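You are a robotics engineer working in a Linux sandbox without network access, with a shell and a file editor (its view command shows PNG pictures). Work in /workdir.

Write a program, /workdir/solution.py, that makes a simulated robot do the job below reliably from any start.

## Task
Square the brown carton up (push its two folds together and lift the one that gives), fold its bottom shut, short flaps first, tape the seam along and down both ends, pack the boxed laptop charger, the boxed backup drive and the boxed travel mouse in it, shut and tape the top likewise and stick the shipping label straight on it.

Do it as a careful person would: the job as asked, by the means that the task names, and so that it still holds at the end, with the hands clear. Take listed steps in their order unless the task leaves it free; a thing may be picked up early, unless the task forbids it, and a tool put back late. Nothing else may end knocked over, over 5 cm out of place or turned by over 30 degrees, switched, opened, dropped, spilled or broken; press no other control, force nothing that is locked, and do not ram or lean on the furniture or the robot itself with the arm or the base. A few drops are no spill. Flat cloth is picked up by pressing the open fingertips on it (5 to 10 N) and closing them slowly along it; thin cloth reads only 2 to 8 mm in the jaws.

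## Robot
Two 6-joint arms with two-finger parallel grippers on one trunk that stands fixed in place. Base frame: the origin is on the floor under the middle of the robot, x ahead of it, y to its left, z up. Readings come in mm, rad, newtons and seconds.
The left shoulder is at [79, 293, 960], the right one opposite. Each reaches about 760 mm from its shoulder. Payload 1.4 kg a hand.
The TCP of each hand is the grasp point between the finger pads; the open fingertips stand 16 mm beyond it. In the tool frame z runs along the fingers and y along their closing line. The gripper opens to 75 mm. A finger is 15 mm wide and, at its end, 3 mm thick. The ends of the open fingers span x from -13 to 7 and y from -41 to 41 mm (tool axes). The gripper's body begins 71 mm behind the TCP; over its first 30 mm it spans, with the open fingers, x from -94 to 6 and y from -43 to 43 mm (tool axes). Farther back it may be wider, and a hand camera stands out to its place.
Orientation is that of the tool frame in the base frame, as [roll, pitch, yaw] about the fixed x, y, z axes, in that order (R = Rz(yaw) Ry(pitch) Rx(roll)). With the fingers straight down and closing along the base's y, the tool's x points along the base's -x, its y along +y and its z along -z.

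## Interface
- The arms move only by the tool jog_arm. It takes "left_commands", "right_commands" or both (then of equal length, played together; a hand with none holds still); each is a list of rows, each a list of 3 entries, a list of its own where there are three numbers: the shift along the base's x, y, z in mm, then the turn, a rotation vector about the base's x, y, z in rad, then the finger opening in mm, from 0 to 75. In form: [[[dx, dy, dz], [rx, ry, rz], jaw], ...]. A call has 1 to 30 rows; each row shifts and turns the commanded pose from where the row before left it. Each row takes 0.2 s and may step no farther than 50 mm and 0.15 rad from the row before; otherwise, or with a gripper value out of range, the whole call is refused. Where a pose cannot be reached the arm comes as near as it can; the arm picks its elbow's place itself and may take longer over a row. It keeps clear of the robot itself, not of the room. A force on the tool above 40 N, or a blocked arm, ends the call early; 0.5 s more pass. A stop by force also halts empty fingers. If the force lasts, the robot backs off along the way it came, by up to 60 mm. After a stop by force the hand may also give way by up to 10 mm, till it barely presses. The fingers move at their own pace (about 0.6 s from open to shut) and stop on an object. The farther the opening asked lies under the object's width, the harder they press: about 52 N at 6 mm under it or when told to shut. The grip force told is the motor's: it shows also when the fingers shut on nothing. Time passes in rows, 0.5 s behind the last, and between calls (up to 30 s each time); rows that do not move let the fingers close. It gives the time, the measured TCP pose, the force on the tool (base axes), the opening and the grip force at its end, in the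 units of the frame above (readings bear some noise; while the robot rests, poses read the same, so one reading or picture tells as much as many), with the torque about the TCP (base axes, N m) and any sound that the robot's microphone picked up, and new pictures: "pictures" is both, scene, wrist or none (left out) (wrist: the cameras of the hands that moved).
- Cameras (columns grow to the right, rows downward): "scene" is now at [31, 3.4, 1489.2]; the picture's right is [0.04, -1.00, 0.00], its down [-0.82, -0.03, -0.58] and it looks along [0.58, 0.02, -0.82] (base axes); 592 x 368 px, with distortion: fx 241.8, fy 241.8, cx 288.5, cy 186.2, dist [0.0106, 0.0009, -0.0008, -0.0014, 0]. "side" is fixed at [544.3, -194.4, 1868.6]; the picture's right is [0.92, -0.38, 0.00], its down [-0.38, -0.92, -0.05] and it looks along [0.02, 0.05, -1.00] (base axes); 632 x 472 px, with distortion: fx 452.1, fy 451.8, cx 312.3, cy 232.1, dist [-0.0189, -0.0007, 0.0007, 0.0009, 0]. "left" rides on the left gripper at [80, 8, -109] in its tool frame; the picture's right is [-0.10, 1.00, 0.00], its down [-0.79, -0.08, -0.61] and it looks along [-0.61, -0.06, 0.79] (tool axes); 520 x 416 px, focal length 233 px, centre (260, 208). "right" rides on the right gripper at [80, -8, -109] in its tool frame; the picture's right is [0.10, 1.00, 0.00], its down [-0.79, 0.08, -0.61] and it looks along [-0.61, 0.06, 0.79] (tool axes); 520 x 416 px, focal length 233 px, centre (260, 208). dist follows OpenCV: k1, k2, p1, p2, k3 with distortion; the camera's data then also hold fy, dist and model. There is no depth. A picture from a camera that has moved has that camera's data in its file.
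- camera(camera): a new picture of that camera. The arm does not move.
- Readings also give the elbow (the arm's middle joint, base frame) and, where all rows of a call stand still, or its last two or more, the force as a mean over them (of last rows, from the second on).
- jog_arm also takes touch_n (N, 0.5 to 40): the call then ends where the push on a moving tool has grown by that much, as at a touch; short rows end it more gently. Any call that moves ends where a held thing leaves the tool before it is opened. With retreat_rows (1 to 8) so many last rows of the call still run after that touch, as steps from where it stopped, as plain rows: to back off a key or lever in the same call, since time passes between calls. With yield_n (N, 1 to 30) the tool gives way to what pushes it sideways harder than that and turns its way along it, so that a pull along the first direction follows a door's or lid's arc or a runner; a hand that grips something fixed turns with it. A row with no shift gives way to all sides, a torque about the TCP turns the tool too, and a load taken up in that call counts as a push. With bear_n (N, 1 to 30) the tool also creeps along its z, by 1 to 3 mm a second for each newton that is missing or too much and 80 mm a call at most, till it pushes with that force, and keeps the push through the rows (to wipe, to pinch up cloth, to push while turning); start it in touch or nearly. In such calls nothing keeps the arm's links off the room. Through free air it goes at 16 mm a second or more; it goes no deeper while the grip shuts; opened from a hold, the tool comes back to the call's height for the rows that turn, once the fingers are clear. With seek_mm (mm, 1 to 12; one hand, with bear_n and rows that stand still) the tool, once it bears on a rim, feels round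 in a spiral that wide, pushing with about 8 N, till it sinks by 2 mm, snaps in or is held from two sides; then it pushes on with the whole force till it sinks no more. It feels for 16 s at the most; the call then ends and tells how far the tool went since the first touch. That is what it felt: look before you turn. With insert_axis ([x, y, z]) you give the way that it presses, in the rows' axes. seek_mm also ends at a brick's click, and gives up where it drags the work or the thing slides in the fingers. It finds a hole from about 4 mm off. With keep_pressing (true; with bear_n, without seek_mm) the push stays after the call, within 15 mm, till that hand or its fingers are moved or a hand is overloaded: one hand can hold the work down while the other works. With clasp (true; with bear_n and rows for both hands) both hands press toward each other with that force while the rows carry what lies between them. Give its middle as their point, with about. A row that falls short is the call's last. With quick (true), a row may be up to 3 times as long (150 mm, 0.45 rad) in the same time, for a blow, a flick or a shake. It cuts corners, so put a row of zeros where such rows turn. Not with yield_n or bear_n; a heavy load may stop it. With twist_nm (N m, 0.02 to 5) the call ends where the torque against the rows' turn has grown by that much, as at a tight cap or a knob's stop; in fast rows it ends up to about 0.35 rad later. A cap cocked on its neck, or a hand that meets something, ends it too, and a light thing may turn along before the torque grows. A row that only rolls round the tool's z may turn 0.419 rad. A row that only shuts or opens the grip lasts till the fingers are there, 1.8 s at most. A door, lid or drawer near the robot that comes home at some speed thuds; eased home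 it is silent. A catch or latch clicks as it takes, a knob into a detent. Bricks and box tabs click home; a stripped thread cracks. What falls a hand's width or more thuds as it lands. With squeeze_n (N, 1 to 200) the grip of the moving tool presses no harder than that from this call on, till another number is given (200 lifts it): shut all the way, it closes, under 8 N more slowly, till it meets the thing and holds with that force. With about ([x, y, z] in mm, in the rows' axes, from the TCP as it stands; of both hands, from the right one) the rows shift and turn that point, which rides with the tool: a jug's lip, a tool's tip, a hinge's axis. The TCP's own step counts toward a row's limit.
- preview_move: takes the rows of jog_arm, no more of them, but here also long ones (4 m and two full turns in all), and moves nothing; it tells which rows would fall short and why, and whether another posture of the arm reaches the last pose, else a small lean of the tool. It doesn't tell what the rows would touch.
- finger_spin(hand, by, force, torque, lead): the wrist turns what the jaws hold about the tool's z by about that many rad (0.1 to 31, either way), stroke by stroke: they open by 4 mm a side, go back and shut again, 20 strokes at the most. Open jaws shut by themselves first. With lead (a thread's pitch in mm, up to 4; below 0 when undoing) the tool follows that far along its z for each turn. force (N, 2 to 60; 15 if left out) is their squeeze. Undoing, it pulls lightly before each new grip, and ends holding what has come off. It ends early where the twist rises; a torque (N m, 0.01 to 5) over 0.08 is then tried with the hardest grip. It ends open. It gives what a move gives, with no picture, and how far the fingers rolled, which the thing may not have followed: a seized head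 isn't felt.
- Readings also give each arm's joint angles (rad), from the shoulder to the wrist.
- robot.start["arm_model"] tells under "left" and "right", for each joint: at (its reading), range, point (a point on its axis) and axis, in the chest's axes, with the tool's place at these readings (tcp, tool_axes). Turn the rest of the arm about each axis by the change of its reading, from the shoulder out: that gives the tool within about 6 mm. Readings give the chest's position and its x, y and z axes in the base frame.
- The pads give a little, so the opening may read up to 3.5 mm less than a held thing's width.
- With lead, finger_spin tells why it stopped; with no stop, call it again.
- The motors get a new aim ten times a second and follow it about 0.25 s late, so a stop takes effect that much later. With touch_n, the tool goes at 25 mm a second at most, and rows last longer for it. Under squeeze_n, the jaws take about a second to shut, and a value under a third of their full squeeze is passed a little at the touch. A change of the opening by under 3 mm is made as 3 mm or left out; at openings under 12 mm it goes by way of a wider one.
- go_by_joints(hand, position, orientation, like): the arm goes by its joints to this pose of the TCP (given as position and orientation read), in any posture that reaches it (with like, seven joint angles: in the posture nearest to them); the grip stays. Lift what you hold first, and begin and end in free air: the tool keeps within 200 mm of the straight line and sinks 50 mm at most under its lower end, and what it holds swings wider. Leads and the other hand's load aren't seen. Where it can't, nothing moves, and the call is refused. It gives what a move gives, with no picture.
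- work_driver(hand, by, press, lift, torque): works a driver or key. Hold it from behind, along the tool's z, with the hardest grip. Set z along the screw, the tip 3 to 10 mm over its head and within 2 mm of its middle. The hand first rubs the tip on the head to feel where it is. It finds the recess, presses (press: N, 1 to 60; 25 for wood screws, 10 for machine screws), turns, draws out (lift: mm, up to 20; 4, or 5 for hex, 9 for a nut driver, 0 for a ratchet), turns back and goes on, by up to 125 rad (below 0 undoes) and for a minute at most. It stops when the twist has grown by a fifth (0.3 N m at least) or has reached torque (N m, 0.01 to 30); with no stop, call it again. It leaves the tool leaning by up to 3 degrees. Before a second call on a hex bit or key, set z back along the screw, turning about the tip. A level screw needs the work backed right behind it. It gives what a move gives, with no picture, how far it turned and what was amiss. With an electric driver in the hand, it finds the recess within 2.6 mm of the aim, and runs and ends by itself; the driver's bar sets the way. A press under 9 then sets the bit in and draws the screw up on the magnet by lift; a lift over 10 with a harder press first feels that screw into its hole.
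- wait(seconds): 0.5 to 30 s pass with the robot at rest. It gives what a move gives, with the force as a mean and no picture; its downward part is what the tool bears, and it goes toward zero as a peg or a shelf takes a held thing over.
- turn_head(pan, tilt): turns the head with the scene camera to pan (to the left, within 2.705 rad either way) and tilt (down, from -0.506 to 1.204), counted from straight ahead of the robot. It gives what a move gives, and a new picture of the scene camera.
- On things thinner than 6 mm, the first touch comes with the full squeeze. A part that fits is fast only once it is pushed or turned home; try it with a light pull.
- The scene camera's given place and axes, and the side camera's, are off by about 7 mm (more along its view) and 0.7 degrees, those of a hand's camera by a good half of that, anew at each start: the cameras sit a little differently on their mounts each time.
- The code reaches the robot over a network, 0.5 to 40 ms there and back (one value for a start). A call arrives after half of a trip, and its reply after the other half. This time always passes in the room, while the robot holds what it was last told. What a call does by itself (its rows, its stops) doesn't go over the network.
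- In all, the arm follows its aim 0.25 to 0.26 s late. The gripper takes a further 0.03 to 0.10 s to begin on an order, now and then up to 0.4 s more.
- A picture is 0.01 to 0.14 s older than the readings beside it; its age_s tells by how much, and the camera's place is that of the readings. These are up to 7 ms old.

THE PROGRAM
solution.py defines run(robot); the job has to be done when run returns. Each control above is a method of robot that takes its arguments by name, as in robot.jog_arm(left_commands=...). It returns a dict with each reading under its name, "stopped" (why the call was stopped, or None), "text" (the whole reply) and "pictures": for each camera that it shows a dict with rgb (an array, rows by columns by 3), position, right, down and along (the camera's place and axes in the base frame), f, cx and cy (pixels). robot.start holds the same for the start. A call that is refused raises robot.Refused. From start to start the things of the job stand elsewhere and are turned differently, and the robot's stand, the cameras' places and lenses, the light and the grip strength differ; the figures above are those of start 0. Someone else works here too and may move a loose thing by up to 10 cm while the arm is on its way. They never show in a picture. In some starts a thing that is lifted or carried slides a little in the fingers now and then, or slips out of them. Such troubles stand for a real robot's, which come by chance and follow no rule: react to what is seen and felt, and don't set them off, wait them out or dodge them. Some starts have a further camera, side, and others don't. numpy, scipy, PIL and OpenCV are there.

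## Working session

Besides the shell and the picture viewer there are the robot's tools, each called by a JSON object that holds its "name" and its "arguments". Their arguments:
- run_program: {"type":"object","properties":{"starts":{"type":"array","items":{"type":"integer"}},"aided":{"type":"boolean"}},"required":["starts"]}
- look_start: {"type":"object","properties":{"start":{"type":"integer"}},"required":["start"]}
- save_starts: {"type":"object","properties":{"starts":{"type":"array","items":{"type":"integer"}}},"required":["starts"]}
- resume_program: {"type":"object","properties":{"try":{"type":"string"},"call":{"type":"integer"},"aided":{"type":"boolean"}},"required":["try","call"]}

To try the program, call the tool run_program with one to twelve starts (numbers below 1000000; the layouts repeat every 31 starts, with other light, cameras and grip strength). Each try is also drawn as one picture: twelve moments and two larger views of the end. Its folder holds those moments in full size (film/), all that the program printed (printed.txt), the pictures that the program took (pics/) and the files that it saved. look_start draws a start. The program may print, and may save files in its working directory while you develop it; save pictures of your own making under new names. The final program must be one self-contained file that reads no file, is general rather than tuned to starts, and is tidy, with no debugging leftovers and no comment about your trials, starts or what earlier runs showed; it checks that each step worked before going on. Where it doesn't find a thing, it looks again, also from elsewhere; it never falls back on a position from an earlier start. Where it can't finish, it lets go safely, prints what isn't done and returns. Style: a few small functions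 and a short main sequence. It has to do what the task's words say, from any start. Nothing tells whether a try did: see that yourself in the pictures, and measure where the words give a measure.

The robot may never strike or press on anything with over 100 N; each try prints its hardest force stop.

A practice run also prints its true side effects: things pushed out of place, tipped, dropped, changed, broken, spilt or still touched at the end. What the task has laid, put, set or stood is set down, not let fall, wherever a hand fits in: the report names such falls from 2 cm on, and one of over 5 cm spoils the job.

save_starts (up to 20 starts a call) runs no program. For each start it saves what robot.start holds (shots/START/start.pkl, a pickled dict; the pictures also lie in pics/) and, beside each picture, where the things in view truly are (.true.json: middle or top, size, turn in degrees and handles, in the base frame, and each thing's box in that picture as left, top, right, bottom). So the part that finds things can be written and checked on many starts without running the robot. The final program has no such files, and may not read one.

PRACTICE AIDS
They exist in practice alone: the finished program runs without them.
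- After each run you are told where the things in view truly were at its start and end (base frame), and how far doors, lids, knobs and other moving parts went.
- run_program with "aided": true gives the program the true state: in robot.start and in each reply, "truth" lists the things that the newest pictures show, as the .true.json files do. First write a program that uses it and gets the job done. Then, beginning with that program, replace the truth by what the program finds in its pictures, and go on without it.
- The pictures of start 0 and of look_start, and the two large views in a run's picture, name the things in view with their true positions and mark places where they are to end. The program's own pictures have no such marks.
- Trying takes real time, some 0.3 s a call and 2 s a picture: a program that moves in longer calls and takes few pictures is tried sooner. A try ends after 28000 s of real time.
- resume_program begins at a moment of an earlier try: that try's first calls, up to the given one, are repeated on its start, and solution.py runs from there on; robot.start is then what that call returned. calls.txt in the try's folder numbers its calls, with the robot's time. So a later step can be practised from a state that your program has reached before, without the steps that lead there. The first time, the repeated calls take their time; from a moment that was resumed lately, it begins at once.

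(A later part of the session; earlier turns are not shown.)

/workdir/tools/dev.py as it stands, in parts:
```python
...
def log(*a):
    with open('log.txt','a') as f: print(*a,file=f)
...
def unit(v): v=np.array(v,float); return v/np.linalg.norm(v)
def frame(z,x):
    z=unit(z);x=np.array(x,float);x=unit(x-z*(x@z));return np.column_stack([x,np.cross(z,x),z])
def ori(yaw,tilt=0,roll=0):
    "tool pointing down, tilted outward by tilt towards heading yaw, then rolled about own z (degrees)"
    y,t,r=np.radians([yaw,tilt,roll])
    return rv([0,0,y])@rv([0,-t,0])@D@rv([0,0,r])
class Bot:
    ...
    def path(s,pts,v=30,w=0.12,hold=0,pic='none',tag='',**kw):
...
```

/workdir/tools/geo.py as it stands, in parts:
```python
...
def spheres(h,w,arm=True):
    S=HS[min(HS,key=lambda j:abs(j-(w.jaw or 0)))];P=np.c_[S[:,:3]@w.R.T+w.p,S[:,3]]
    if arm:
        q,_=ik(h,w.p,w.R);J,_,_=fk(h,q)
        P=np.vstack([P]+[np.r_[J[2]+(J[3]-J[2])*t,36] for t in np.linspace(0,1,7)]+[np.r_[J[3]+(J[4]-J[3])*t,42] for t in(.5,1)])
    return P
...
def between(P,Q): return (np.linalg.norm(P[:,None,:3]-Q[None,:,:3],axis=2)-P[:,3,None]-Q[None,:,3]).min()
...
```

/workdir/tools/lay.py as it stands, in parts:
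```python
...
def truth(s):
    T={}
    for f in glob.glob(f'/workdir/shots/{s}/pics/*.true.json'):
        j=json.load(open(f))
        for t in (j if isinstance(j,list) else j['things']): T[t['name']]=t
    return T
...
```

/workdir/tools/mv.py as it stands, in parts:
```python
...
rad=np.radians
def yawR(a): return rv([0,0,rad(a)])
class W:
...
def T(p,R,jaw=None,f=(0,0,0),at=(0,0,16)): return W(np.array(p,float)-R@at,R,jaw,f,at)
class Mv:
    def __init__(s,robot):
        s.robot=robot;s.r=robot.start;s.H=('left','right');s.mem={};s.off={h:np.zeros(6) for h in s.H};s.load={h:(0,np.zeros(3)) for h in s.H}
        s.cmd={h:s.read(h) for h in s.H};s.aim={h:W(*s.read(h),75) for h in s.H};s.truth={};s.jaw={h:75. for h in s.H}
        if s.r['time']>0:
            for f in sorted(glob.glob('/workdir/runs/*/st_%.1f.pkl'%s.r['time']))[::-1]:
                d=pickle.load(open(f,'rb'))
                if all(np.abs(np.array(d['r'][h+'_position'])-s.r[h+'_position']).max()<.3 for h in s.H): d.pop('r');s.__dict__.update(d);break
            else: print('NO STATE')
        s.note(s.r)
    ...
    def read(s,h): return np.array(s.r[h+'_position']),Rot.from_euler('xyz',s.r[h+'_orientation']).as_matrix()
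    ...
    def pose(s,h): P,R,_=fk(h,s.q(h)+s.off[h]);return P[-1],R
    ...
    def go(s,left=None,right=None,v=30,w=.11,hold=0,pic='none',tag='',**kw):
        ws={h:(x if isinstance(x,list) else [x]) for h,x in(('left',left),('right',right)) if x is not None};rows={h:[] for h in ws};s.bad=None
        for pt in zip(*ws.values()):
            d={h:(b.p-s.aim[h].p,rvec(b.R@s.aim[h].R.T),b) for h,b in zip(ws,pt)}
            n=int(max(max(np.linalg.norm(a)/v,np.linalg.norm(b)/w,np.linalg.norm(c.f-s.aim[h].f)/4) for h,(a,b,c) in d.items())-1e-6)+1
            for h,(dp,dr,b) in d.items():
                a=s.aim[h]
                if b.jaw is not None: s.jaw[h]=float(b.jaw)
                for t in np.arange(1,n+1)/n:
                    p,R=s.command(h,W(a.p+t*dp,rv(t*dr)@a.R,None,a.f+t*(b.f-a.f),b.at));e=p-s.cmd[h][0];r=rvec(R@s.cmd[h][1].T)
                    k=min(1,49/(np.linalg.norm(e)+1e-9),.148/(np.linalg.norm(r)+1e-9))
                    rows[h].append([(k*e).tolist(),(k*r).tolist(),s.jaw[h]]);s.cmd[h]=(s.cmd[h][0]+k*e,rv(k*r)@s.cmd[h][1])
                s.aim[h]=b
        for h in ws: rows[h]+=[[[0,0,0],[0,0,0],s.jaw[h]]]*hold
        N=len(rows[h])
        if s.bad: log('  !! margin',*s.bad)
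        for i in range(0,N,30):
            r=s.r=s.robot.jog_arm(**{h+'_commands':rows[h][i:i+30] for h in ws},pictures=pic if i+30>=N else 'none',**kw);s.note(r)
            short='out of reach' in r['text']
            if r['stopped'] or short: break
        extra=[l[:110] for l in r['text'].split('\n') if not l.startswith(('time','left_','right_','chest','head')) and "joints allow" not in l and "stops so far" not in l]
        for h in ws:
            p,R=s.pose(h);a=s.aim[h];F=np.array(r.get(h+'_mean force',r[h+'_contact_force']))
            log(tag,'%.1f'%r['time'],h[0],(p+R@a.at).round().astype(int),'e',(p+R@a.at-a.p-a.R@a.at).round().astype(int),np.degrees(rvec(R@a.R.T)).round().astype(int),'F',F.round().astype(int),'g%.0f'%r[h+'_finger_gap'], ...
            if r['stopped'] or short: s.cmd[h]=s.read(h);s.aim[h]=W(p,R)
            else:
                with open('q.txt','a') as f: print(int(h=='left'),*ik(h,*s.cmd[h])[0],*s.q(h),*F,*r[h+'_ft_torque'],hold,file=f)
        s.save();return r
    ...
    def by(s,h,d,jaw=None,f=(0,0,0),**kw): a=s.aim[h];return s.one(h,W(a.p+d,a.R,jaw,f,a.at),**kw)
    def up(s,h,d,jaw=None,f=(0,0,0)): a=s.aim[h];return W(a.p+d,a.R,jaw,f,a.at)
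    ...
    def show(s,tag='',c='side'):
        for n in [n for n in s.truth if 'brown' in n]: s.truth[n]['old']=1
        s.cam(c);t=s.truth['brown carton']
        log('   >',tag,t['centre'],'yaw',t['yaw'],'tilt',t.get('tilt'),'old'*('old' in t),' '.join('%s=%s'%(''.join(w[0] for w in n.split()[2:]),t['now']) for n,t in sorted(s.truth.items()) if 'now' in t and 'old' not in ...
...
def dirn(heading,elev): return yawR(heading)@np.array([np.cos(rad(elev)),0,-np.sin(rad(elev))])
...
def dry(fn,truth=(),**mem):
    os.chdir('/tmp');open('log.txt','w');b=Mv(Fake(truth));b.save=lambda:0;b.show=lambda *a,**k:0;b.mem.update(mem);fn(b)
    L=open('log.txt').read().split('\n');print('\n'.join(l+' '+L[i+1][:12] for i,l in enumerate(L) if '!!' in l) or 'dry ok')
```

```bash
cd /workdir; tools/lg 100 130
```

```text
 > [343, -190, 861] yaw -72 tilt 90 bbf=3.5 lw=78.6 
 81 l [386 -159 997] e [2 33 -8] [6 4 7] F [-2 22 1] g0 
 81 r [445 -204 996] e [-7 -34 -8] [-6 1 -5] F [0 -22 -2] g0 
 81.9 l [384 -158 972] e [11 37 13] [7 4 7] F [1 20 5] g0 ['right hand out of reach, approached as far as the arm can: row 2 
 81.9 r [440 -206 972] e [-22 -40 14] [-8 4 -5] F [-1 -21 -2] g0 ['right hand out of reach, approached as far as the arm ca
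 82.9 l [388 -157 969] e [77 59 23] [6 3 8] F [-1 4 -1] g0 stopped in row 3 (left hand): the arm was blocked (hand on the other
 82.9 r [442 -209 969] e [-83 -64 19] [-8 4 -5] F [0 -4 -1] g0 stopped in row 3 (left hand): the arm was blocked (hand on the
 > -50 [343, -190, 861] yaw -72 tilt 90 bbf=3.5 lw=78.6 
 84.1 l [366 -173 963] e [4 26 2] [5 3 5] F [1 -2 1] g0 ['left hand out of reach, approached as far as the arm can: row 3 (
 84.1 r [460 -186 966] e [-13 -24 6] [-5 3 -2] F [-1 -1 0] g0 ['left hand out of reach, approached as far as the arm can: r
 > 10 [343, -190, 861] yaw -72 tilt 90 bbf=3.5 lw=78.6 
 85 l [368 -178 972] e [-2 18 -38] [4 2 4] F [1 0 -1] g0 ['left hand out of reach, approached as far as the arm can: row 
 85 r [469 -172 988] e [4 -7 -21] [-2 1 -1] F [0 0 0] g0 ['left hand out of reach, approached as far as the arm can: row 
 87.8 l [377 -41 1007] e [5 -4 3] [-1 -2 -1] F [1 -1 0] g0 
 87.8 r [469 -323 1004] e [1 0 1] [0 0 -2] F [-2 1 -1] g0 
 88.7 l [359 -12 952] e [-6 1 1] [1 1 0] F [2 -2 0] g0 
 88.7 r [467 -348 952] e [-8 -1 1] [0 2 -1] F [-1 0 1] g0 
 89.8 l [373 -54 942] e [-4 -2 4] [-1 0 -1] F [-1 1 -1] g0 
 89.8 r [461 -306 937] e [-2 3 0] [0 1 0] F [1 0 1] g0 
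 91.2 l [387 -90 954] e [-1 -3 5] [-1 -1 -1] F [-2 4 -1] g0 
 91.2 r [452 -274 950] e [2 -1 2] [0 0 0] F [2 -1 2] g0 
 > 20 [300, -183, 861] yaw -50 tilt 90 bbf=3.1 lbf=2.2 lw=54.7 
 92.6 l [391 -114 928] e [-8 3 1] [1 1 -1] F [-3 4 0] g0 
 92.6 r [444 -245 931] e [4 -3 4] [-1 -1 0] F [1 0 1] g0 
 > 70 [318, -138, 861] yaw -45 tilt 90 lw=24.4 rbf=2.6 
 93.5 l [394 -120 915] e [-6 3 3] [0 0 -1] F [0 2 0] g0 
 93.5 r [448 -236 921] e [9 1 9] [0 -2 0] F [-1 -3 9] g0 
 > 90 [329, -134, 861] yaw -41 tilt 90 lw=18.1 rbf=2.2 
 94.5 l [399 -123 902] e [-2 0 6] [0 -1 -1] F [0 0 1] g0 
 94.5 r [459 -232 915] e [21 5 18] [2 -5 -1] F [-1 -4 14] g0 
 > 110 [333, -124, 861] yaw -41 tilt 90 bbf=-1.9 ftf=-2.7 lw=13.8 rbf=2.8 
 95.3 l [398 -121 890] e [-2 -1 6] [0 -1 -1] F [1 2 2] g0 
 95.3 r [458 -231 901] e [19 9 16] [3 -4 -1] F [0 -3 12] g0 
 > 125 [323, -114, 861] yaw -37 tilt 90 lbf=2.1 lw=12.3 rbf=2.2 
 96 l [399 -123 887] e [1 -9 12] [-2 -1 -1] F [0 2 8] g0 
 96 r [463 -233 891] e [22 12 17] [4 -4 -1] F [2 -3 13] g0 
 > 140 [325, -109, 861] yaw -37 tilt 90 bbf=-2.2 fbf=-2.3 ftf=-3.2 lw=9.6 rbf=2.9 
 98 l [397 -109 947] e [3 -8 3] [-1 -1 0] F [2 -2 0] g0 
 98 r [447 -258 943] e [1 1 0] [0 0 -1] F [-1 0 0] g0 
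 > 40 [286, -160, 860] yaw -30 tilt 81 lw=43.4 
 98.9 l [390 -81 998] e [6 -9 5] [-2 -2 0] F [0 0 -1] g0 
 98.9 r [461 -289 996] e [5 0 3] [0 -1 -1] F [-1 0 -2] g0 
 > [300, -133, 862] yaw -31 tilt 90 bbf=1.8 lw=49.5 
```

```bash
cd /workdir
python3 - <<'E'
s=open('tools/mv.py').read()
s=s.replace("                s.aim[h]=b\n","                s.aim[h]=b\n            if isinstance(s.robot,Fake):\n                import geo;g=geo.between(*[geo.spheres(h,W(s.aim[h].p,s.aim[h].R,s.jaw[h])) for h in s.H])\n                if g<12: log('  !! hands',round(g),s.aim['left'].p.round(),s.aim['right'].p.round())\n")
s=s.replace("""(r["stopped"] or "")[:75],extra or '')""","""(r["stopped"] or "")[:75],'' if r['stopped'] else extra or '')""")
s=s.replace("            for f in sorted(glob.glob('/workdir/runs/*/st_%.1f.pkl'%s.r['time']))[::-1]:","            for f in sorted(sum((glob.glob('/workdir/runs/*/st_%.1f.pkl'%(s.r['time']+d)) for d in(0,-.1,-.2)),[]))[::-1]:")
open('tools/mv.py','w').write(s)
E
cat > tools/steps.py <<'E'
import sys; sys.path.insert(0,'/workdir/tools')
from mv import *
def square(b):
    t=b.truth['brown carton'];u=yawR(t['yaw'])[:,0];C=np.array(t['centre'])*[1,1,0]+740*Z;a=np.cross(Z,u)
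    A=C-108*u;P=C+105*u+3.7*Z
    def L(el,f,d=0): return T(A+d,frame(dirn(t['yaw'],el),-a),0,f)
    def V(th,f,d=0):
        k=np.interp(th,[55,80],[7,20]);el=np.interp(th,[45,75,90,135],[60,67,66,73]);R=frame(dirn(t['yaw']+180,el),-a)
        return T(P+150*dirn(t['yaw'],-th)+3.5*dirn(t['yaw'],90-th)+k*dirn(t['yaw']+180,max(th,el))+d,R,50,f,[-3,25*np.sign(-R[2,1]),16])
    b.go(L(65,0*Z,60*Z-6*u),V(2,0*Z,60*Z+18*u))
    b.go(L(65,-2*Z,2*Z-2*u),V(2,-Z,18*u+Z),v=12,hold=1)
    b.go(L(65,-6*Z),V(2,-Z,-6*u+Z),v=5,hold=1)
    for th,F in((2,4),(2,7),(3,10),(3,12),(6,13),(10,13),(15,12),(25,8),(40,5),(55,4),(70,4),(85,4),(97,3)):
        w=V(th,-F*u-np.interp(th,[2,10,60,85],[2,0,2,8])*Z);b.go(L(np.interp(th,[30,70],[65,54]),-6*Z+F*.5*u),w,v=8,hold=1)
        p,R=b.pose('right');e=(p+R@w.at-w.p-w.R@w.at)@u
        if th<11: P+=np.clip(e,-15,3)*u
        if th>5: b.show(th)
    b.go(left=[L(54,0*Z,5*Z),L(54,0*Z,100*Z-40*u),L(54,0*Z,130*Z-130*u)])
    for th,f in((115,8),(137,8),(137,8),(120,4),(105,3),(95,2),(88,0)):
        b.go(right=V(th,-f*Z),v=8);b.show(th)
    b.go(right=[b.up('right',10*u+12*Z),b.up('right',60*u+50*Z)],v=10);b.show()
def tipup(b):
    b.show();t=b.truth['brown carton back wall'];e=-yawR(b.truth['brown carton']['yaw'])[:,0];f=np.cross(e,Z);H=np.array(t['centre'])-45.5*f
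    def hand(H,f,el,jaw=None,d=0):
        z=f*np.cos(rad(el))-Z*np.sin(rad(el));return W(H-42*z+d,rv(f*rad(-1.5))@frame(z,-np.cross(Z,f)),jaw)
    b.go(W([330,150,960],ori(-20,20)),hand(H,f,45,75,-40*f+70*Z))
    b.go(right=[hand(H,f,35,75,-75*f-14*Z),hand(H,f,35,75,-14*Z),hand(H,f,35)],v=15,hold=1)
    b.by('right',0,0,hold=3);b.show()
    c=np.array([450,-170,740.]);f2=yawR(22)[:,0];P=c-78*f2
    b.go(right=hand(H+70*Z,f,50),v=12);b.show()
    def arc(a,up=0): return P+(229+up)*(Z*np.cos(rad(a))+f2*np.sin(rad(a)))
    b.go(right=hand(arc(12,15),f2,68),v=12,hold=2);b.show()
    for a in(20,32): b.go(right=hand(arc(a,-1),f2,77),v=8);b.show(a)
    b.by('right',0,30,hold=2);b.show()
    b.go(right=hand(arc(43),f2,80,40,10*Z),v=5);b.show()
    b.go(right=b.up('right',60*Z-10*f2),v=15);b.go(right=W([330,-400,1000],ori(0,20)));b.show()
def box(b):
    b.show();t=b.truth;L=np.array(t['brown carton left wall']['centre']);R=np.array(t['brown carton right wall']['centre'])
    e=unit((L-R)*[1,1,0]);return (L+R)/2*[1,1,0],e,np.cross(e,Z),np.degrees(np.arctan2(e[1],e[0]))
def on(c,o,d,z,th,r,side,R):
    a=rad(th);return T(c+o*d+Z*z+r*(Z*np.cos(a)-o*np.sin(a))+side*(o*np.cos(a)+Z*np.sin(a)),R,0)
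E
cat > solution.py <<'E'
import sys; sys.path.insert(0,'/workdir/tools')
from steps import *
def run(robot):
    b=Mv(robot);square(b);tipup(b)
if __name__=='__main__':
    tr=[dict(name='brown carton',centre=[450,-115,742],yaw=-90),dict(name='brown carton back wall',centre=[449,-162,894])]
    dry(lambda b:(square(b),tipup(b)),tr)
E
python3 solution.py | cut -c1-100
```

```text
  !! margin -2 right [ 506. -147. 1019.] [0.44, 0.74, 0.66, 1.56, 1.61, -1.52] 11  35.0 r [ 51
  !! margin 3 right [ 497. -161. 1018.] [0.41, 0.65, 0.83, 1.48, 1.6, -1.44] 22  36.0 r [ 33
```

```bash
cd /workdir; cat solution.py; cat tools/steps.py; cat tools/mv.py
```

```text
import sys; sys.path.insert(0,'/workdir/tools')
from steps import *
def run(robot):
    b=Mv(robot);square(b);tipup(b)
if __name__=='__main__':
    tr=[dict(name='brown carton',centre=[450,-115,742],yaw=-90),dict(name='brown carton back wall',centre=[449,-162,894])]
    dry(lambda b:(square(b),tipup(b)),tr)
import sys; sys.path.insert(0,'/workdir/tools')
from mv import *
def square(b):
    t=b.truth['brown carton'];u=yawR(t['yaw'])[:,0];C=np.array(t['centre'])*[1,1,0]+740*Z;a=np.cross(Z,u)
    A=C-108*u;P=C+105*u+3.7*Z
    def L(el,f,d=0): return T(A+d,frame(dirn(t['yaw'],el),-a),0,f)
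    def V(th,f,d=0):
        k=np.interp(th,[55,80],[7,20]);el=np.interp(th,[45,75,90,135],[60,67,66,73]);R=frame(dirn(t['yaw']+180,el),-a)
        return T(P+150*dirn(t['yaw'],-th)+3.5*dirn(t['yaw'],90-th)+k*dirn(t['yaw']+180,max(th,el))+d,R,50,f,[-3,25*np.sign(-R[2,1]),16])
    b.go(L(65,0*Z,60*Z-6*u),V(2,0*Z,60*Z+18*u))
    b.go(L(65,-2*Z,2*Z-2*u),V(2,-Z,18*u+Z),v=12,hold=1)
    b.go(L(65,-6*Z),V(2,-Z,-6*u+Z),v=5,hold=1)
    for th,F in((2,4),(2,7),(3,10),(3,12),(6,13),(10,13),(15,12),(25,8),(40,5),(55,4),(70,4),(85,4),(97,3)):
        w=V(th,-F*u-np.interp(th,[2,10,60,85],[2,0,2,8])*Z);b.go(L(np.interp(th,[30,70],[65,54]),-6*Z+F*.5*u),w,v=8,hold=1)
        p,R=b.pose('right');e=(p+R@w.at-w.p-w.R@w.at)@u
        if th<11: P+=np.clip(e,-15,3)*u
        if th>5: b.show(th)
    b.go(left=[L(54,0*Z,5*Z),L(54,0*Z,100*Z-40*u),L(54,0*Z,130*Z-130*u)])
    for th,f in((115,8),(137,8),(137,8),(120,4),(105,3),(95,2),(88,0)):
        b.go(right=V(th,-f*Z),v=8);b.show(th)
    b.go(right=[b.up('right',10*u+12*Z),b.up('right',60*u+50*Z)],v=10);b.show()
def tipup(b):
    b.show();t=b.truth['brown carton back wall'];e=-yawR(b.truth['brown carton']['yaw'])[:,0];f=np.cross(e,Z);H=np.array(t['centre'])-45.5*f
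    def hand(H,f,el,jaw=None,d=0):
        z=f*np.cos(rad(el))-Z*np.sin(rad(el));return W(H-42*z+d,rv(f*rad(-1.5))@frame(z,-np.cross(Z,f)),jaw)
    b.go(W([330,150,960],ori(-20,20)),hand(H,f,45,75,-40*f+70*Z))
    b.go(right=[hand(H,f,35,75,-75*f-14*Z),hand(H,f,35,75,-14*Z),hand(H,f,35)],v=15,hold=1)
    b.by('right',0,0,hold=3);b.show()
    c=np.array([450,-170,740.]);f2=yawR(22)[:,0];P=c-78*f2
    b.go(right=hand(H+70*Z,f,50),v=12);b.show()
    def arc(a,up=0): return P+(229+up)*(Z*np.cos(rad(a))+f2*np.sin(rad(a)))
    b.go(right=hand(arc(12,15),f2,68),v=12,hold=2);b.show()
    for a in(20,32): b.go(right=hand(arc(a,-1),f2,77),v=8);b.show(a)
    b.by('right',0,30,hold=2);b.show()
    b.go(right=hand(arc(43),f2,80,40,10*Z),v=5);b.show()
    b.go(right=b.up('right',60*Z-10*f2),v=15);b.go(right=W([330,-400,1000],ori(0,20)));b.show()
def box(b):
    b.show();t=b.truth;L=np.array(t['brown carton left wall']['centre']);R=np.array(t['brown carton right wall']['centre'])
    e=unit((L-R)*[1,1,0]);return (L+R)/2*[1,1,0],e,np.cross(e,Z),np.degrees(np.arctan2(e[1],e[0]))
def on(c,o,d,z,th,r,side,R):
    a=rad(th);return T(c+o*d+Z*z+r*(Z*np.cos(a)-o*np.sin(a))+side*(o*np.cos(a)+Z*np.sin(a)),R,0)
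import sys,pickle,glob,os
sys.path.insert(0,'/workdir/tools')
from dev import *
from collections import namedtuple
KP=np.array([330,400,280,14,12,10.])*1000
X,Y=np.eye(3)[:2]
rad=np.radians
def yawR(a): return rv([0,0,rad(a)])
class W:
    "waypoint: p,R of TCP; f = force the hand exerts at tool point at"
    def __init__(s,p,R,jaw=None,f=(0,0,0),at=(0,0,16)): s.p=np.array(p,float);s.R=R;s.jaw=jaw;s.f=np.array(f,float);s.at=np.array(at,float)
def T(p,R,jaw=None,f=(0,0,0),at=(0,0,16)): return W(np.array(p,float)-R@at,R,jaw,f,at)
class Mv:
    def __init__(s,robot):
        s.robot=robot;s.r=robot.start;s.H=('left','right');s.mem={};s.off={h:np.zeros(6) for h in s.H};s.load={h:(0,np.zeros(3)) for h in s.H}
        s.cmd={h:s.read(h) for h in s.H};s.aim={h:W(*s.read(h),75) for h in s.H};s.truth={};s.jaw={h:75. for h in s.H}
        if s.r['time']>0:
            for f in sorted(sum((glob.glob('/workdir/runs/*/st_%.1f.pkl'%(s.r['time']+d)) for d in(0,-.1,-.2)),[]))[::-1]:
                d=pickle.load(open(f,'rb'))
                if all(np.abs(np.array(d['r'][h+'_position'])-s.r[h+'_position']).max()<.3 for h in s.H): d.pop('r');s.__dict__.update(d);break
            else: print('NO STATE')
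        s.note(s.r)
    def save(s):
        d={k:v for k,v in s.__dict__.items() if k not in('robot','r')};d['r']={h+'_position':s.r[h+'_position'] for h in s.H}
        pickle.dump(d,open('st_%.1f.pkl'%s.r['time'],'wb'))
    def read(s,h): return np.array(s.r[h+'_position']),Rot.from_euler('xyz',s.r[h+'_orientation']).as_matrix()
    def q(s,h): return np.delete(s.r[h+'_joint angles'],2)
    def pose(s,h): P,R,_=fk(h,s.q(h)+s.off[h]);return P[-1],R
    def note(s,r):
        for t in r.get('truth',[]) or []: s.truth[t['name']]=t
    def command(s,h,w):
        q,m=ik(h,w.p,w.R);P,R,A=fk(h,q)
        tq=np.cross(w.p+w.R@w.at-P[:6],w.f)+np.cross(w.p+w.R@s.load[h][1]-P[:6],Z*s.load[h][0])
        q=q-s.off[h]+(A*tq).sum(1)/KP
        k=min(m/2,np.degrees(min((q-LO).min(),(HI-q).min())))
        if k<(s.bad[0] if s.bad else 5): s.bad=(round(k),h,w.p.round(),q.round(2).tolist(),round(m))
        P,R,_=fk(h,np.clip(q,LO,HI));return P[-1],R
    def go(s,left=None,right=None,v=30,w=.11,hold=0,pic='none',tag='',**kw):
        ws={h:(x if isinstance(x,list) else [x]) for h,x in(('left',left),('right',right)) if x is not None};rows={h:[] for h in ws};s.bad=None
        for pt in zip(*ws.values()):
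            d={h:(b.p-s.aim[h].p,rvec(b.R@s.aim[h].R.T),b) for h,b in zip(ws,pt)}
            n=int(max(max(np.linalg.norm(a)/v,np.linalg.norm(b)/w,np.linalg.norm(c.f-s.aim[h].f)/4) for h,(a,b,c) in d.items())-1e-6)+1
            for h,(dp,dr,b) in d.items():
                a=s.aim[h]
                if b.jaw is not None: s.jaw[h]=float(b.jaw)
                for t in np.arange(1,n+1)/n:
                    p,R=s.command(h,W(a.p+t*dp,rv(t*dr)@a.R,None,a.f+t*(b.f-a.f),b.at));e=p-s.cmd[h][0];r=rvec(R@s.cmd[h][1].T)
                    k=min(1,49/(np.linalg.norm(e)+1e-9),.148/(np.linalg.norm(r)+1e-9))
                    rows[h].append([(k*e).tolist(),(k*r).tolist(),s.jaw[h]]);s.cmd[h]=(s.cmd[h][0]+k*e,rv(k*r)@s.cmd[h][1])
                s.aim[h]=b
            if isinstance(s.robot,Fake):
                import geo;g=geo.between(*[geo.spheres(h,W(s.aim[h].p,s.aim[h].R,s.jaw[h])) for h in s.H])
                if g<12: log('  !! hands',round(g),s.aim['left'].p.round(),s.aim['right'].p.round())
        for h in ws: rows[h]+=[[[0,0,0],[0,0,0],s.jaw[h]]]*hold
        N=len(rows[h])
        if s.bad: log('  !! margin',*s.bad)
        for i in range(0,N,30):
            r=s.r=s.robot.jog_arm(**{h+'_commands':rows[h][i:i+30] for h in ws},pictures=pic if i+30>=N else 'none',**kw);s.note(r)
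            short='out of reach' in r['text']
            if r['stopped'] or short: break
        extra=[l[:110] for l in r['text'].split('\n') if not l.startswith(('time','left_','right_','chest','head')) and "joints allow" not in l and "stops so far" not in l]
        for h in ws:
            p,R=s.pose(h);a=s.aim[h];F=np.array(r.get(h+'_mean force',r[h+'_contact_force']))
            log(tag,'%.1f'%r['time'],h[0],(p+R@a.at).round().astype(int),'e',(p+R@a.at-a.p-a.R@a.at).round().astype(int),np.degrees(rvec(R@a.R.T)).round().astype(int),'F',F.round().astype(int),'g%.0f'%r[h+'_finger_gap'],(r["stopped"] or "")[:75],'' if r['stopped'] else extra or '')
            if r['stopped'] or short: s.cmd[h]=s.read(h);s.aim[h]=W(p,R)
            else:
                with open('q.txt','a') as f: print(int(h=='left'),*ik(h,*s.cmd[h])[0],*s.q(h),*F,*r[h+'_ft_torque'],hold,file=f)
        s.save();return r
    def one(s,h,x,**kw): return s.go(**{h:x},**kw)
    def by(s,h,d,jaw=None,f=(0,0,0),**kw): a=s.aim[h];return s.one(h,W(a.p+d,a.R,jaw,f,a.at),**kw)
    def up(s,h,d,jaw=None,f=(0,0,0)): a=s.aim[h];return W(a.p+d,a.R,jaw,f,a.at)
    def cam(s,*cs):
        for c in cs: r=s.robot.camera(camera=c);s.note(r)
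        s.save();return r['pictures'][c]
    def show(s,tag='',c='side'):
        for n in [n for n in s.truth if 'brown' in n]: s.truth[n]['old']=1
        s.cam(c);t=s.truth['brown carton']
        log('   >',tag,t['centre'],'yaw',t['yaw'],'tilt',t.get('tilt'),'old'*('old' in t),' '.join('%s=%s'%(''.join(w[0] for w in n.split()[2:]),t['now']) for n,t in sorted(s.truth.items()) if 'now' in t and 'old' not in t and 'back wall' not in n and 'right wall' not in n and abs(t['now'])>1.5),[n for n in s.truth if 'tape' in n and n!='red tape gun'] or '')
def aimed(h,z,line=None,cam=None):
    "tool along z; fingers closing along line (camera towards cam if given, else the side that keeps the last joint nearest its middle)"
    if line is None: return frame(z,cam)
    Rs=[frame(z,k*np.cross(line,z)) for k in(1,-1)]
    return max(Rs,key=lambda R:R[:,0]@cam)
def dirn(heading,elev): return yawR(heading)@np.array([np.cos(rad(elev)),0,-np.sin(rad(elev))])
ROLLER=np.array([103,-60,0.]);GRIP=np.array([-106,-26.5,0])

class Fake:
    def __init__(s,truth=()):
        s.p={'left':np.array([330,150,950.]),'right':np.array([330,-400,950.])};s.R={h:D for h in s.p};s.t=0;s.truth=list(truth);s.start=s.rep()
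    def rep(s):
        r=dict(time=s.t,stopped=None,text='',truth=s.truth,pictures=dict(side=0,scene=0,left=0,right=0))
        for h in s.p: r.update({h+'_position':s.p[h],h+'_orientation':Rot.from_matrix(s.R[h]).as_euler('xyz'),h+'_joint angles':np.insert(ik(h,s.p[h],s.R[h])[0],2,0),h+'_contact_force':[0,0,0],h+'_ft_torque':[0,0,0],h+'_finger_gap':0})
        return r
    def jog_arm(s,**k):
        for h in s.p:
            for d,w,j in k.get(h+'_commands',[]): s.p[h]=s.p[h]+d;s.R[h]=rv(w)@s.R[h]
        s.t+=1;return s.rep()
    def camera(s,**k): return s.rep()
    def wait(s,**k): return s.rep()
def dry(fn,truth=(),**mem):
    os.chdir('/tmp');open('log.txt','w');b=Mv(Fake(truth));b.save=lambda:0;b.show=lambda *a,**k:0;b.mem.update(mem);fn(b)
    L=open('log.txt').read().split('\n');print('\n'.join(l+' '+L[i+1][:12] for i,l in enumerate(L) if '!!' in l) or 'dry ok')
```

```bash
cd /workdir; ls runs | tail -5; cat tools/dev.py; cat tools/kin.py
```

```text
022_start1
023_start1
024_start1
025_start1
026_start1
import sys
sys.path.insert(0,'/workdir/tools')
import numpy as np, cv2
from scipy.spatial.transform import Rotation as Rot
from kin import *
np.set_printoptions(precision=1,suppress=True,linewidth=170)
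D=np.diag([-1.,1,-1])
def log(*a):
    with open('log.txt','a') as f: print(*a,file=f)
def rvec(R): return Rot.from_matrix(R).as_rotvec()
def unit(v): v=np.array(v,float); return v/np.linalg.norm(v)
def frame(z,x):
    z=unit(z);x=np.array(x,float);x=unit(x-z*(x@z));return np.column_stack([x,np.cross(z,x),z])
def ori(yaw,tilt=0,roll=0):
    "tool pointing down, tilted outward by tilt towards heading yaw, then rolled about own z (degrees)"
    y,t,r=np.radians([yaw,tilt,roll])
    return rv([0,0,y])@rv([0,-t,0])@D@rv([0,0,r])
class Bot:
    def __init__(s,robot):
        s.robot=robot;s.r=robot.start;s.cmd={h:s.pose(h) for h in('left','right')};s.jaw={h:(float(np.clip(s.r[h+'_finger_gap'],0,75)) if s.r[h+'_gripper_force']<5 else 0.) for h in s.cmd}
        s.truth={t['name']:t for t in s.r.get('truth',[])}
    def pose(s,h): return np.array(s.r[h+'_position']),Rot.from_euler('xyz',s.r[h+'_orientation']).as_matrix()
    def note(s,r):
        s.r=r
        for t in r.get('truth',[]) or []: s.truth[t['name']]=t
    def path(s,pts,v=30,w=0.12,hold=0,pic='none',tag='',**kw):
        "pts: list of dict hand->(p,R,jaw) waypoints"
        hs=sorted({h for p in pts for h in p});rows={h:[] for h in hs};cur={h:s.cmd[h] for h in hs}
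        for pt in pts:
            d={}
            for h in hs:
                p,R,j=(tuple(pt.get(h,()))+(None,)*3)[:3]
                p=cur[h][0] if p is None else np.array(p,float);R=cur[h][1] if R is None else R
                if j is not None: s.jaw[h]=float(j)
                d[h]=(p-cur[h][0],rvec(R@cur[h][1].T));cur[h]=(p,R)
                m=margin(h,p,R)
                if m[0]<0 or m[1]<0: log('  !! unreachable',h,p,ik(h,p,R)[0].round(2).tolist(),round(m[1]))
            n=int(max(max(np.linalg.norm(a)/v,np.linalg.norm(b)/w) for a,b in d.values())-1e-6)+1
            for h in hs: rows[h]+=[[(d[h][0]/n).tolist(),(d[h][1]/n).tolist(),s.jaw[h]]]*n
        for h in hs: rows[h]+=[[[0,0,0],[0,0,0],s.jaw[h]]]*hold
        N=len(rows[hs[0]])
        for i in range(0,N,30):
            r=s.robot.jog_arm(**{h+'_commands':rows[h][i:i+30] for h in hs},pictures=pic if i+30>=N else 'none',**kw)
            s.note(r)
            short='out of reach' in r['text']
            if r['stopped'] or short: break
        extra=[l for l in r['text'].split('\n') if not l.startswith(('time','left_','right_','chest','head')) and 'joints allow' not in l]
        for h in hs:
            p,R=s.pose(h)
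            log(tag,'t%.1f'%r['time'],h[0],p,'err',p-cur[h][0],np.degrees(rvec(R@cur[h][1].T)),'F',np.array(r.get(h+'_mean force',r[h+'_contact_force'])),'g',r[h+'_finger_gap'],r['stopped'] or '',extra or '')
            s.cmd[h]=(p,R) if r['stopped'] or short else cur[h]
            if not(r['stopped'] or short):
                with open('q.txt','a') as f: print(int(h=='left'),*ik(h,*cur[h])[0],*np.delete(r[h+'_joint angles'],2),*r.get(h+'_mean force',r[h+'_contact_force']),*r[h+'_ft_torque'],hold,file=f)
        return r
    def go(s,h,p=None,R=None,jaw=None,**kw): return s.path([{h:(p,R,jaw)}],**kw)
    def by(s,h,d,**kw): return s.go(h,s.cmd[h][0]+d,**kw)
    def grip(s,h,jaw,**kw): return s.go(h,jaw=jaw,hold=3,**kw)
    def cam(s,c):
        r=s.robot.camera(camera=c)
        for t in r.get('truth',[]) or []: s.truth[t['name']]=t
        return r['pictures'][c]
    def carton(s):
        for n,t in sorted(s.truth.items()):
            if 'brown' in n: log('   ',n[13:],t.get('centre',t.get('top')),t.get('now',t.get('yaw')),t.get('tilt',''),t.get('pivot',''),t.get('axis',''))
def lookpose(h,target,dist,heading,elev,roll=0):
    "camera at dist from target, looking along heading, elev below the horizon; target 20 deg off the tool axis"
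    R=ori(heading,90-elev-20,roll)
    d=R@np.array([-np.sin(0.35),0,np.cos(0.35)])
    return np.array(target)-dist*d-R@np.array([80,0,-109.]),R
def tip(p,R): return np.array(p,float)-R@[0,0,16]
Z=np.array([0,0,1.])
import numpy as np
from scipy.spatial.transform import Rotation as Rot
LO=np.array([-2.583,-1.536,0.035,-1.536,0.035,-2.059]);HI=np.array([3.019,2.059,3.054,1.536,3.107,2.059])
def rv(v): return Rot.from_rotvec(v).as_matrix()
def fk(h,q):
    s=1 if h=='left' else -1
    P=np.array([[0,0,0],[20,0,0],[20,0,264],[265,0,324],[339,0,324],[374.3,0,324],[505.3,0,280.]])+[60,300*s,960]
    A=np.array([[0,0,-s],[0,1,0],[0,1,0],[0,1,0],[0,0,s],[-s,0,0.]])
    R=np.array([[0,0,1],[0,1,0],[-1,0,0.]])
    d=np.array(q)-[0,0,np.pi/2,0,np.pi/2,0]
    for j in range(6):
        r=rv(A[j]*d[j]);P[j+1:]=P[j]+(P[j+1:]-P[j])@r.T;A[j+1:]=A[j+1:]@r.T;R=r@R
    return P,R,A
def ik(h,p,R):
    s=1 if h=='left' else -1
    W=np.array(p)-166.3*R[:,2]-44*R[:,0]-[60,300*s,960]
    a=np.arctan2(W[1],W[0]);Q=rv([0,0,-a])@R;z=Q[:,2]
    pit=np.arctan2(-z[2],z[0]);yaw=np.arcsin(np.clip(z[1],-1,1))
    if pit<-2: pit+=2*np.pi
    r=np.hypot(W[0],W[1])-20-74*np.cos(pit);e=W[2]+74*np.sin(pit)
    L1,L2=264,np.hypot(245,60);D=np.hypot(r,e)
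    c=(D*D+L1*L1-L2*L2)/(2*D*L1)
    over=max(0,D-L1-L2)
    q2=np.arctan2(r,e)-np.arccos(np.clip(c,-1,1))
    f=np.arctan2(-(e-L1*np.cos(q2)),r-L1*np.sin(q2))+np.arctan2(60,245)
    M=(rv([0,pit,0])@rv([0,0,yaw])).T@Q
    roll=np.arctan2(M[2,1],M[1,1])
    q=np.array([-s*a,q2,f-q2+np.pi/2,pit-f,np.pi/2+s*yaw,-s*roll])
    return q,516.2-D
def margin(h,p,R):
    q,m=ik(h,p,R)
    return min(np.min(q-LO),np.min(HI-q)),m
if __name__=='__main__':
    import pickle
    for s in [0,20]:
        st=pickle.load(open(f'/workdir/shots/{s}/start.pkl','rb'))
        for h in ['left','right']:
            R=Rot.from_euler('xyz',st[h+'_orientation']).as_matrix()
            q,m=ik(h,st[h+'_position'],R);print(q.round(3),m,st[h+'_joint angles'],fk(h,q)[0][-1],st[h+'_position'])
```

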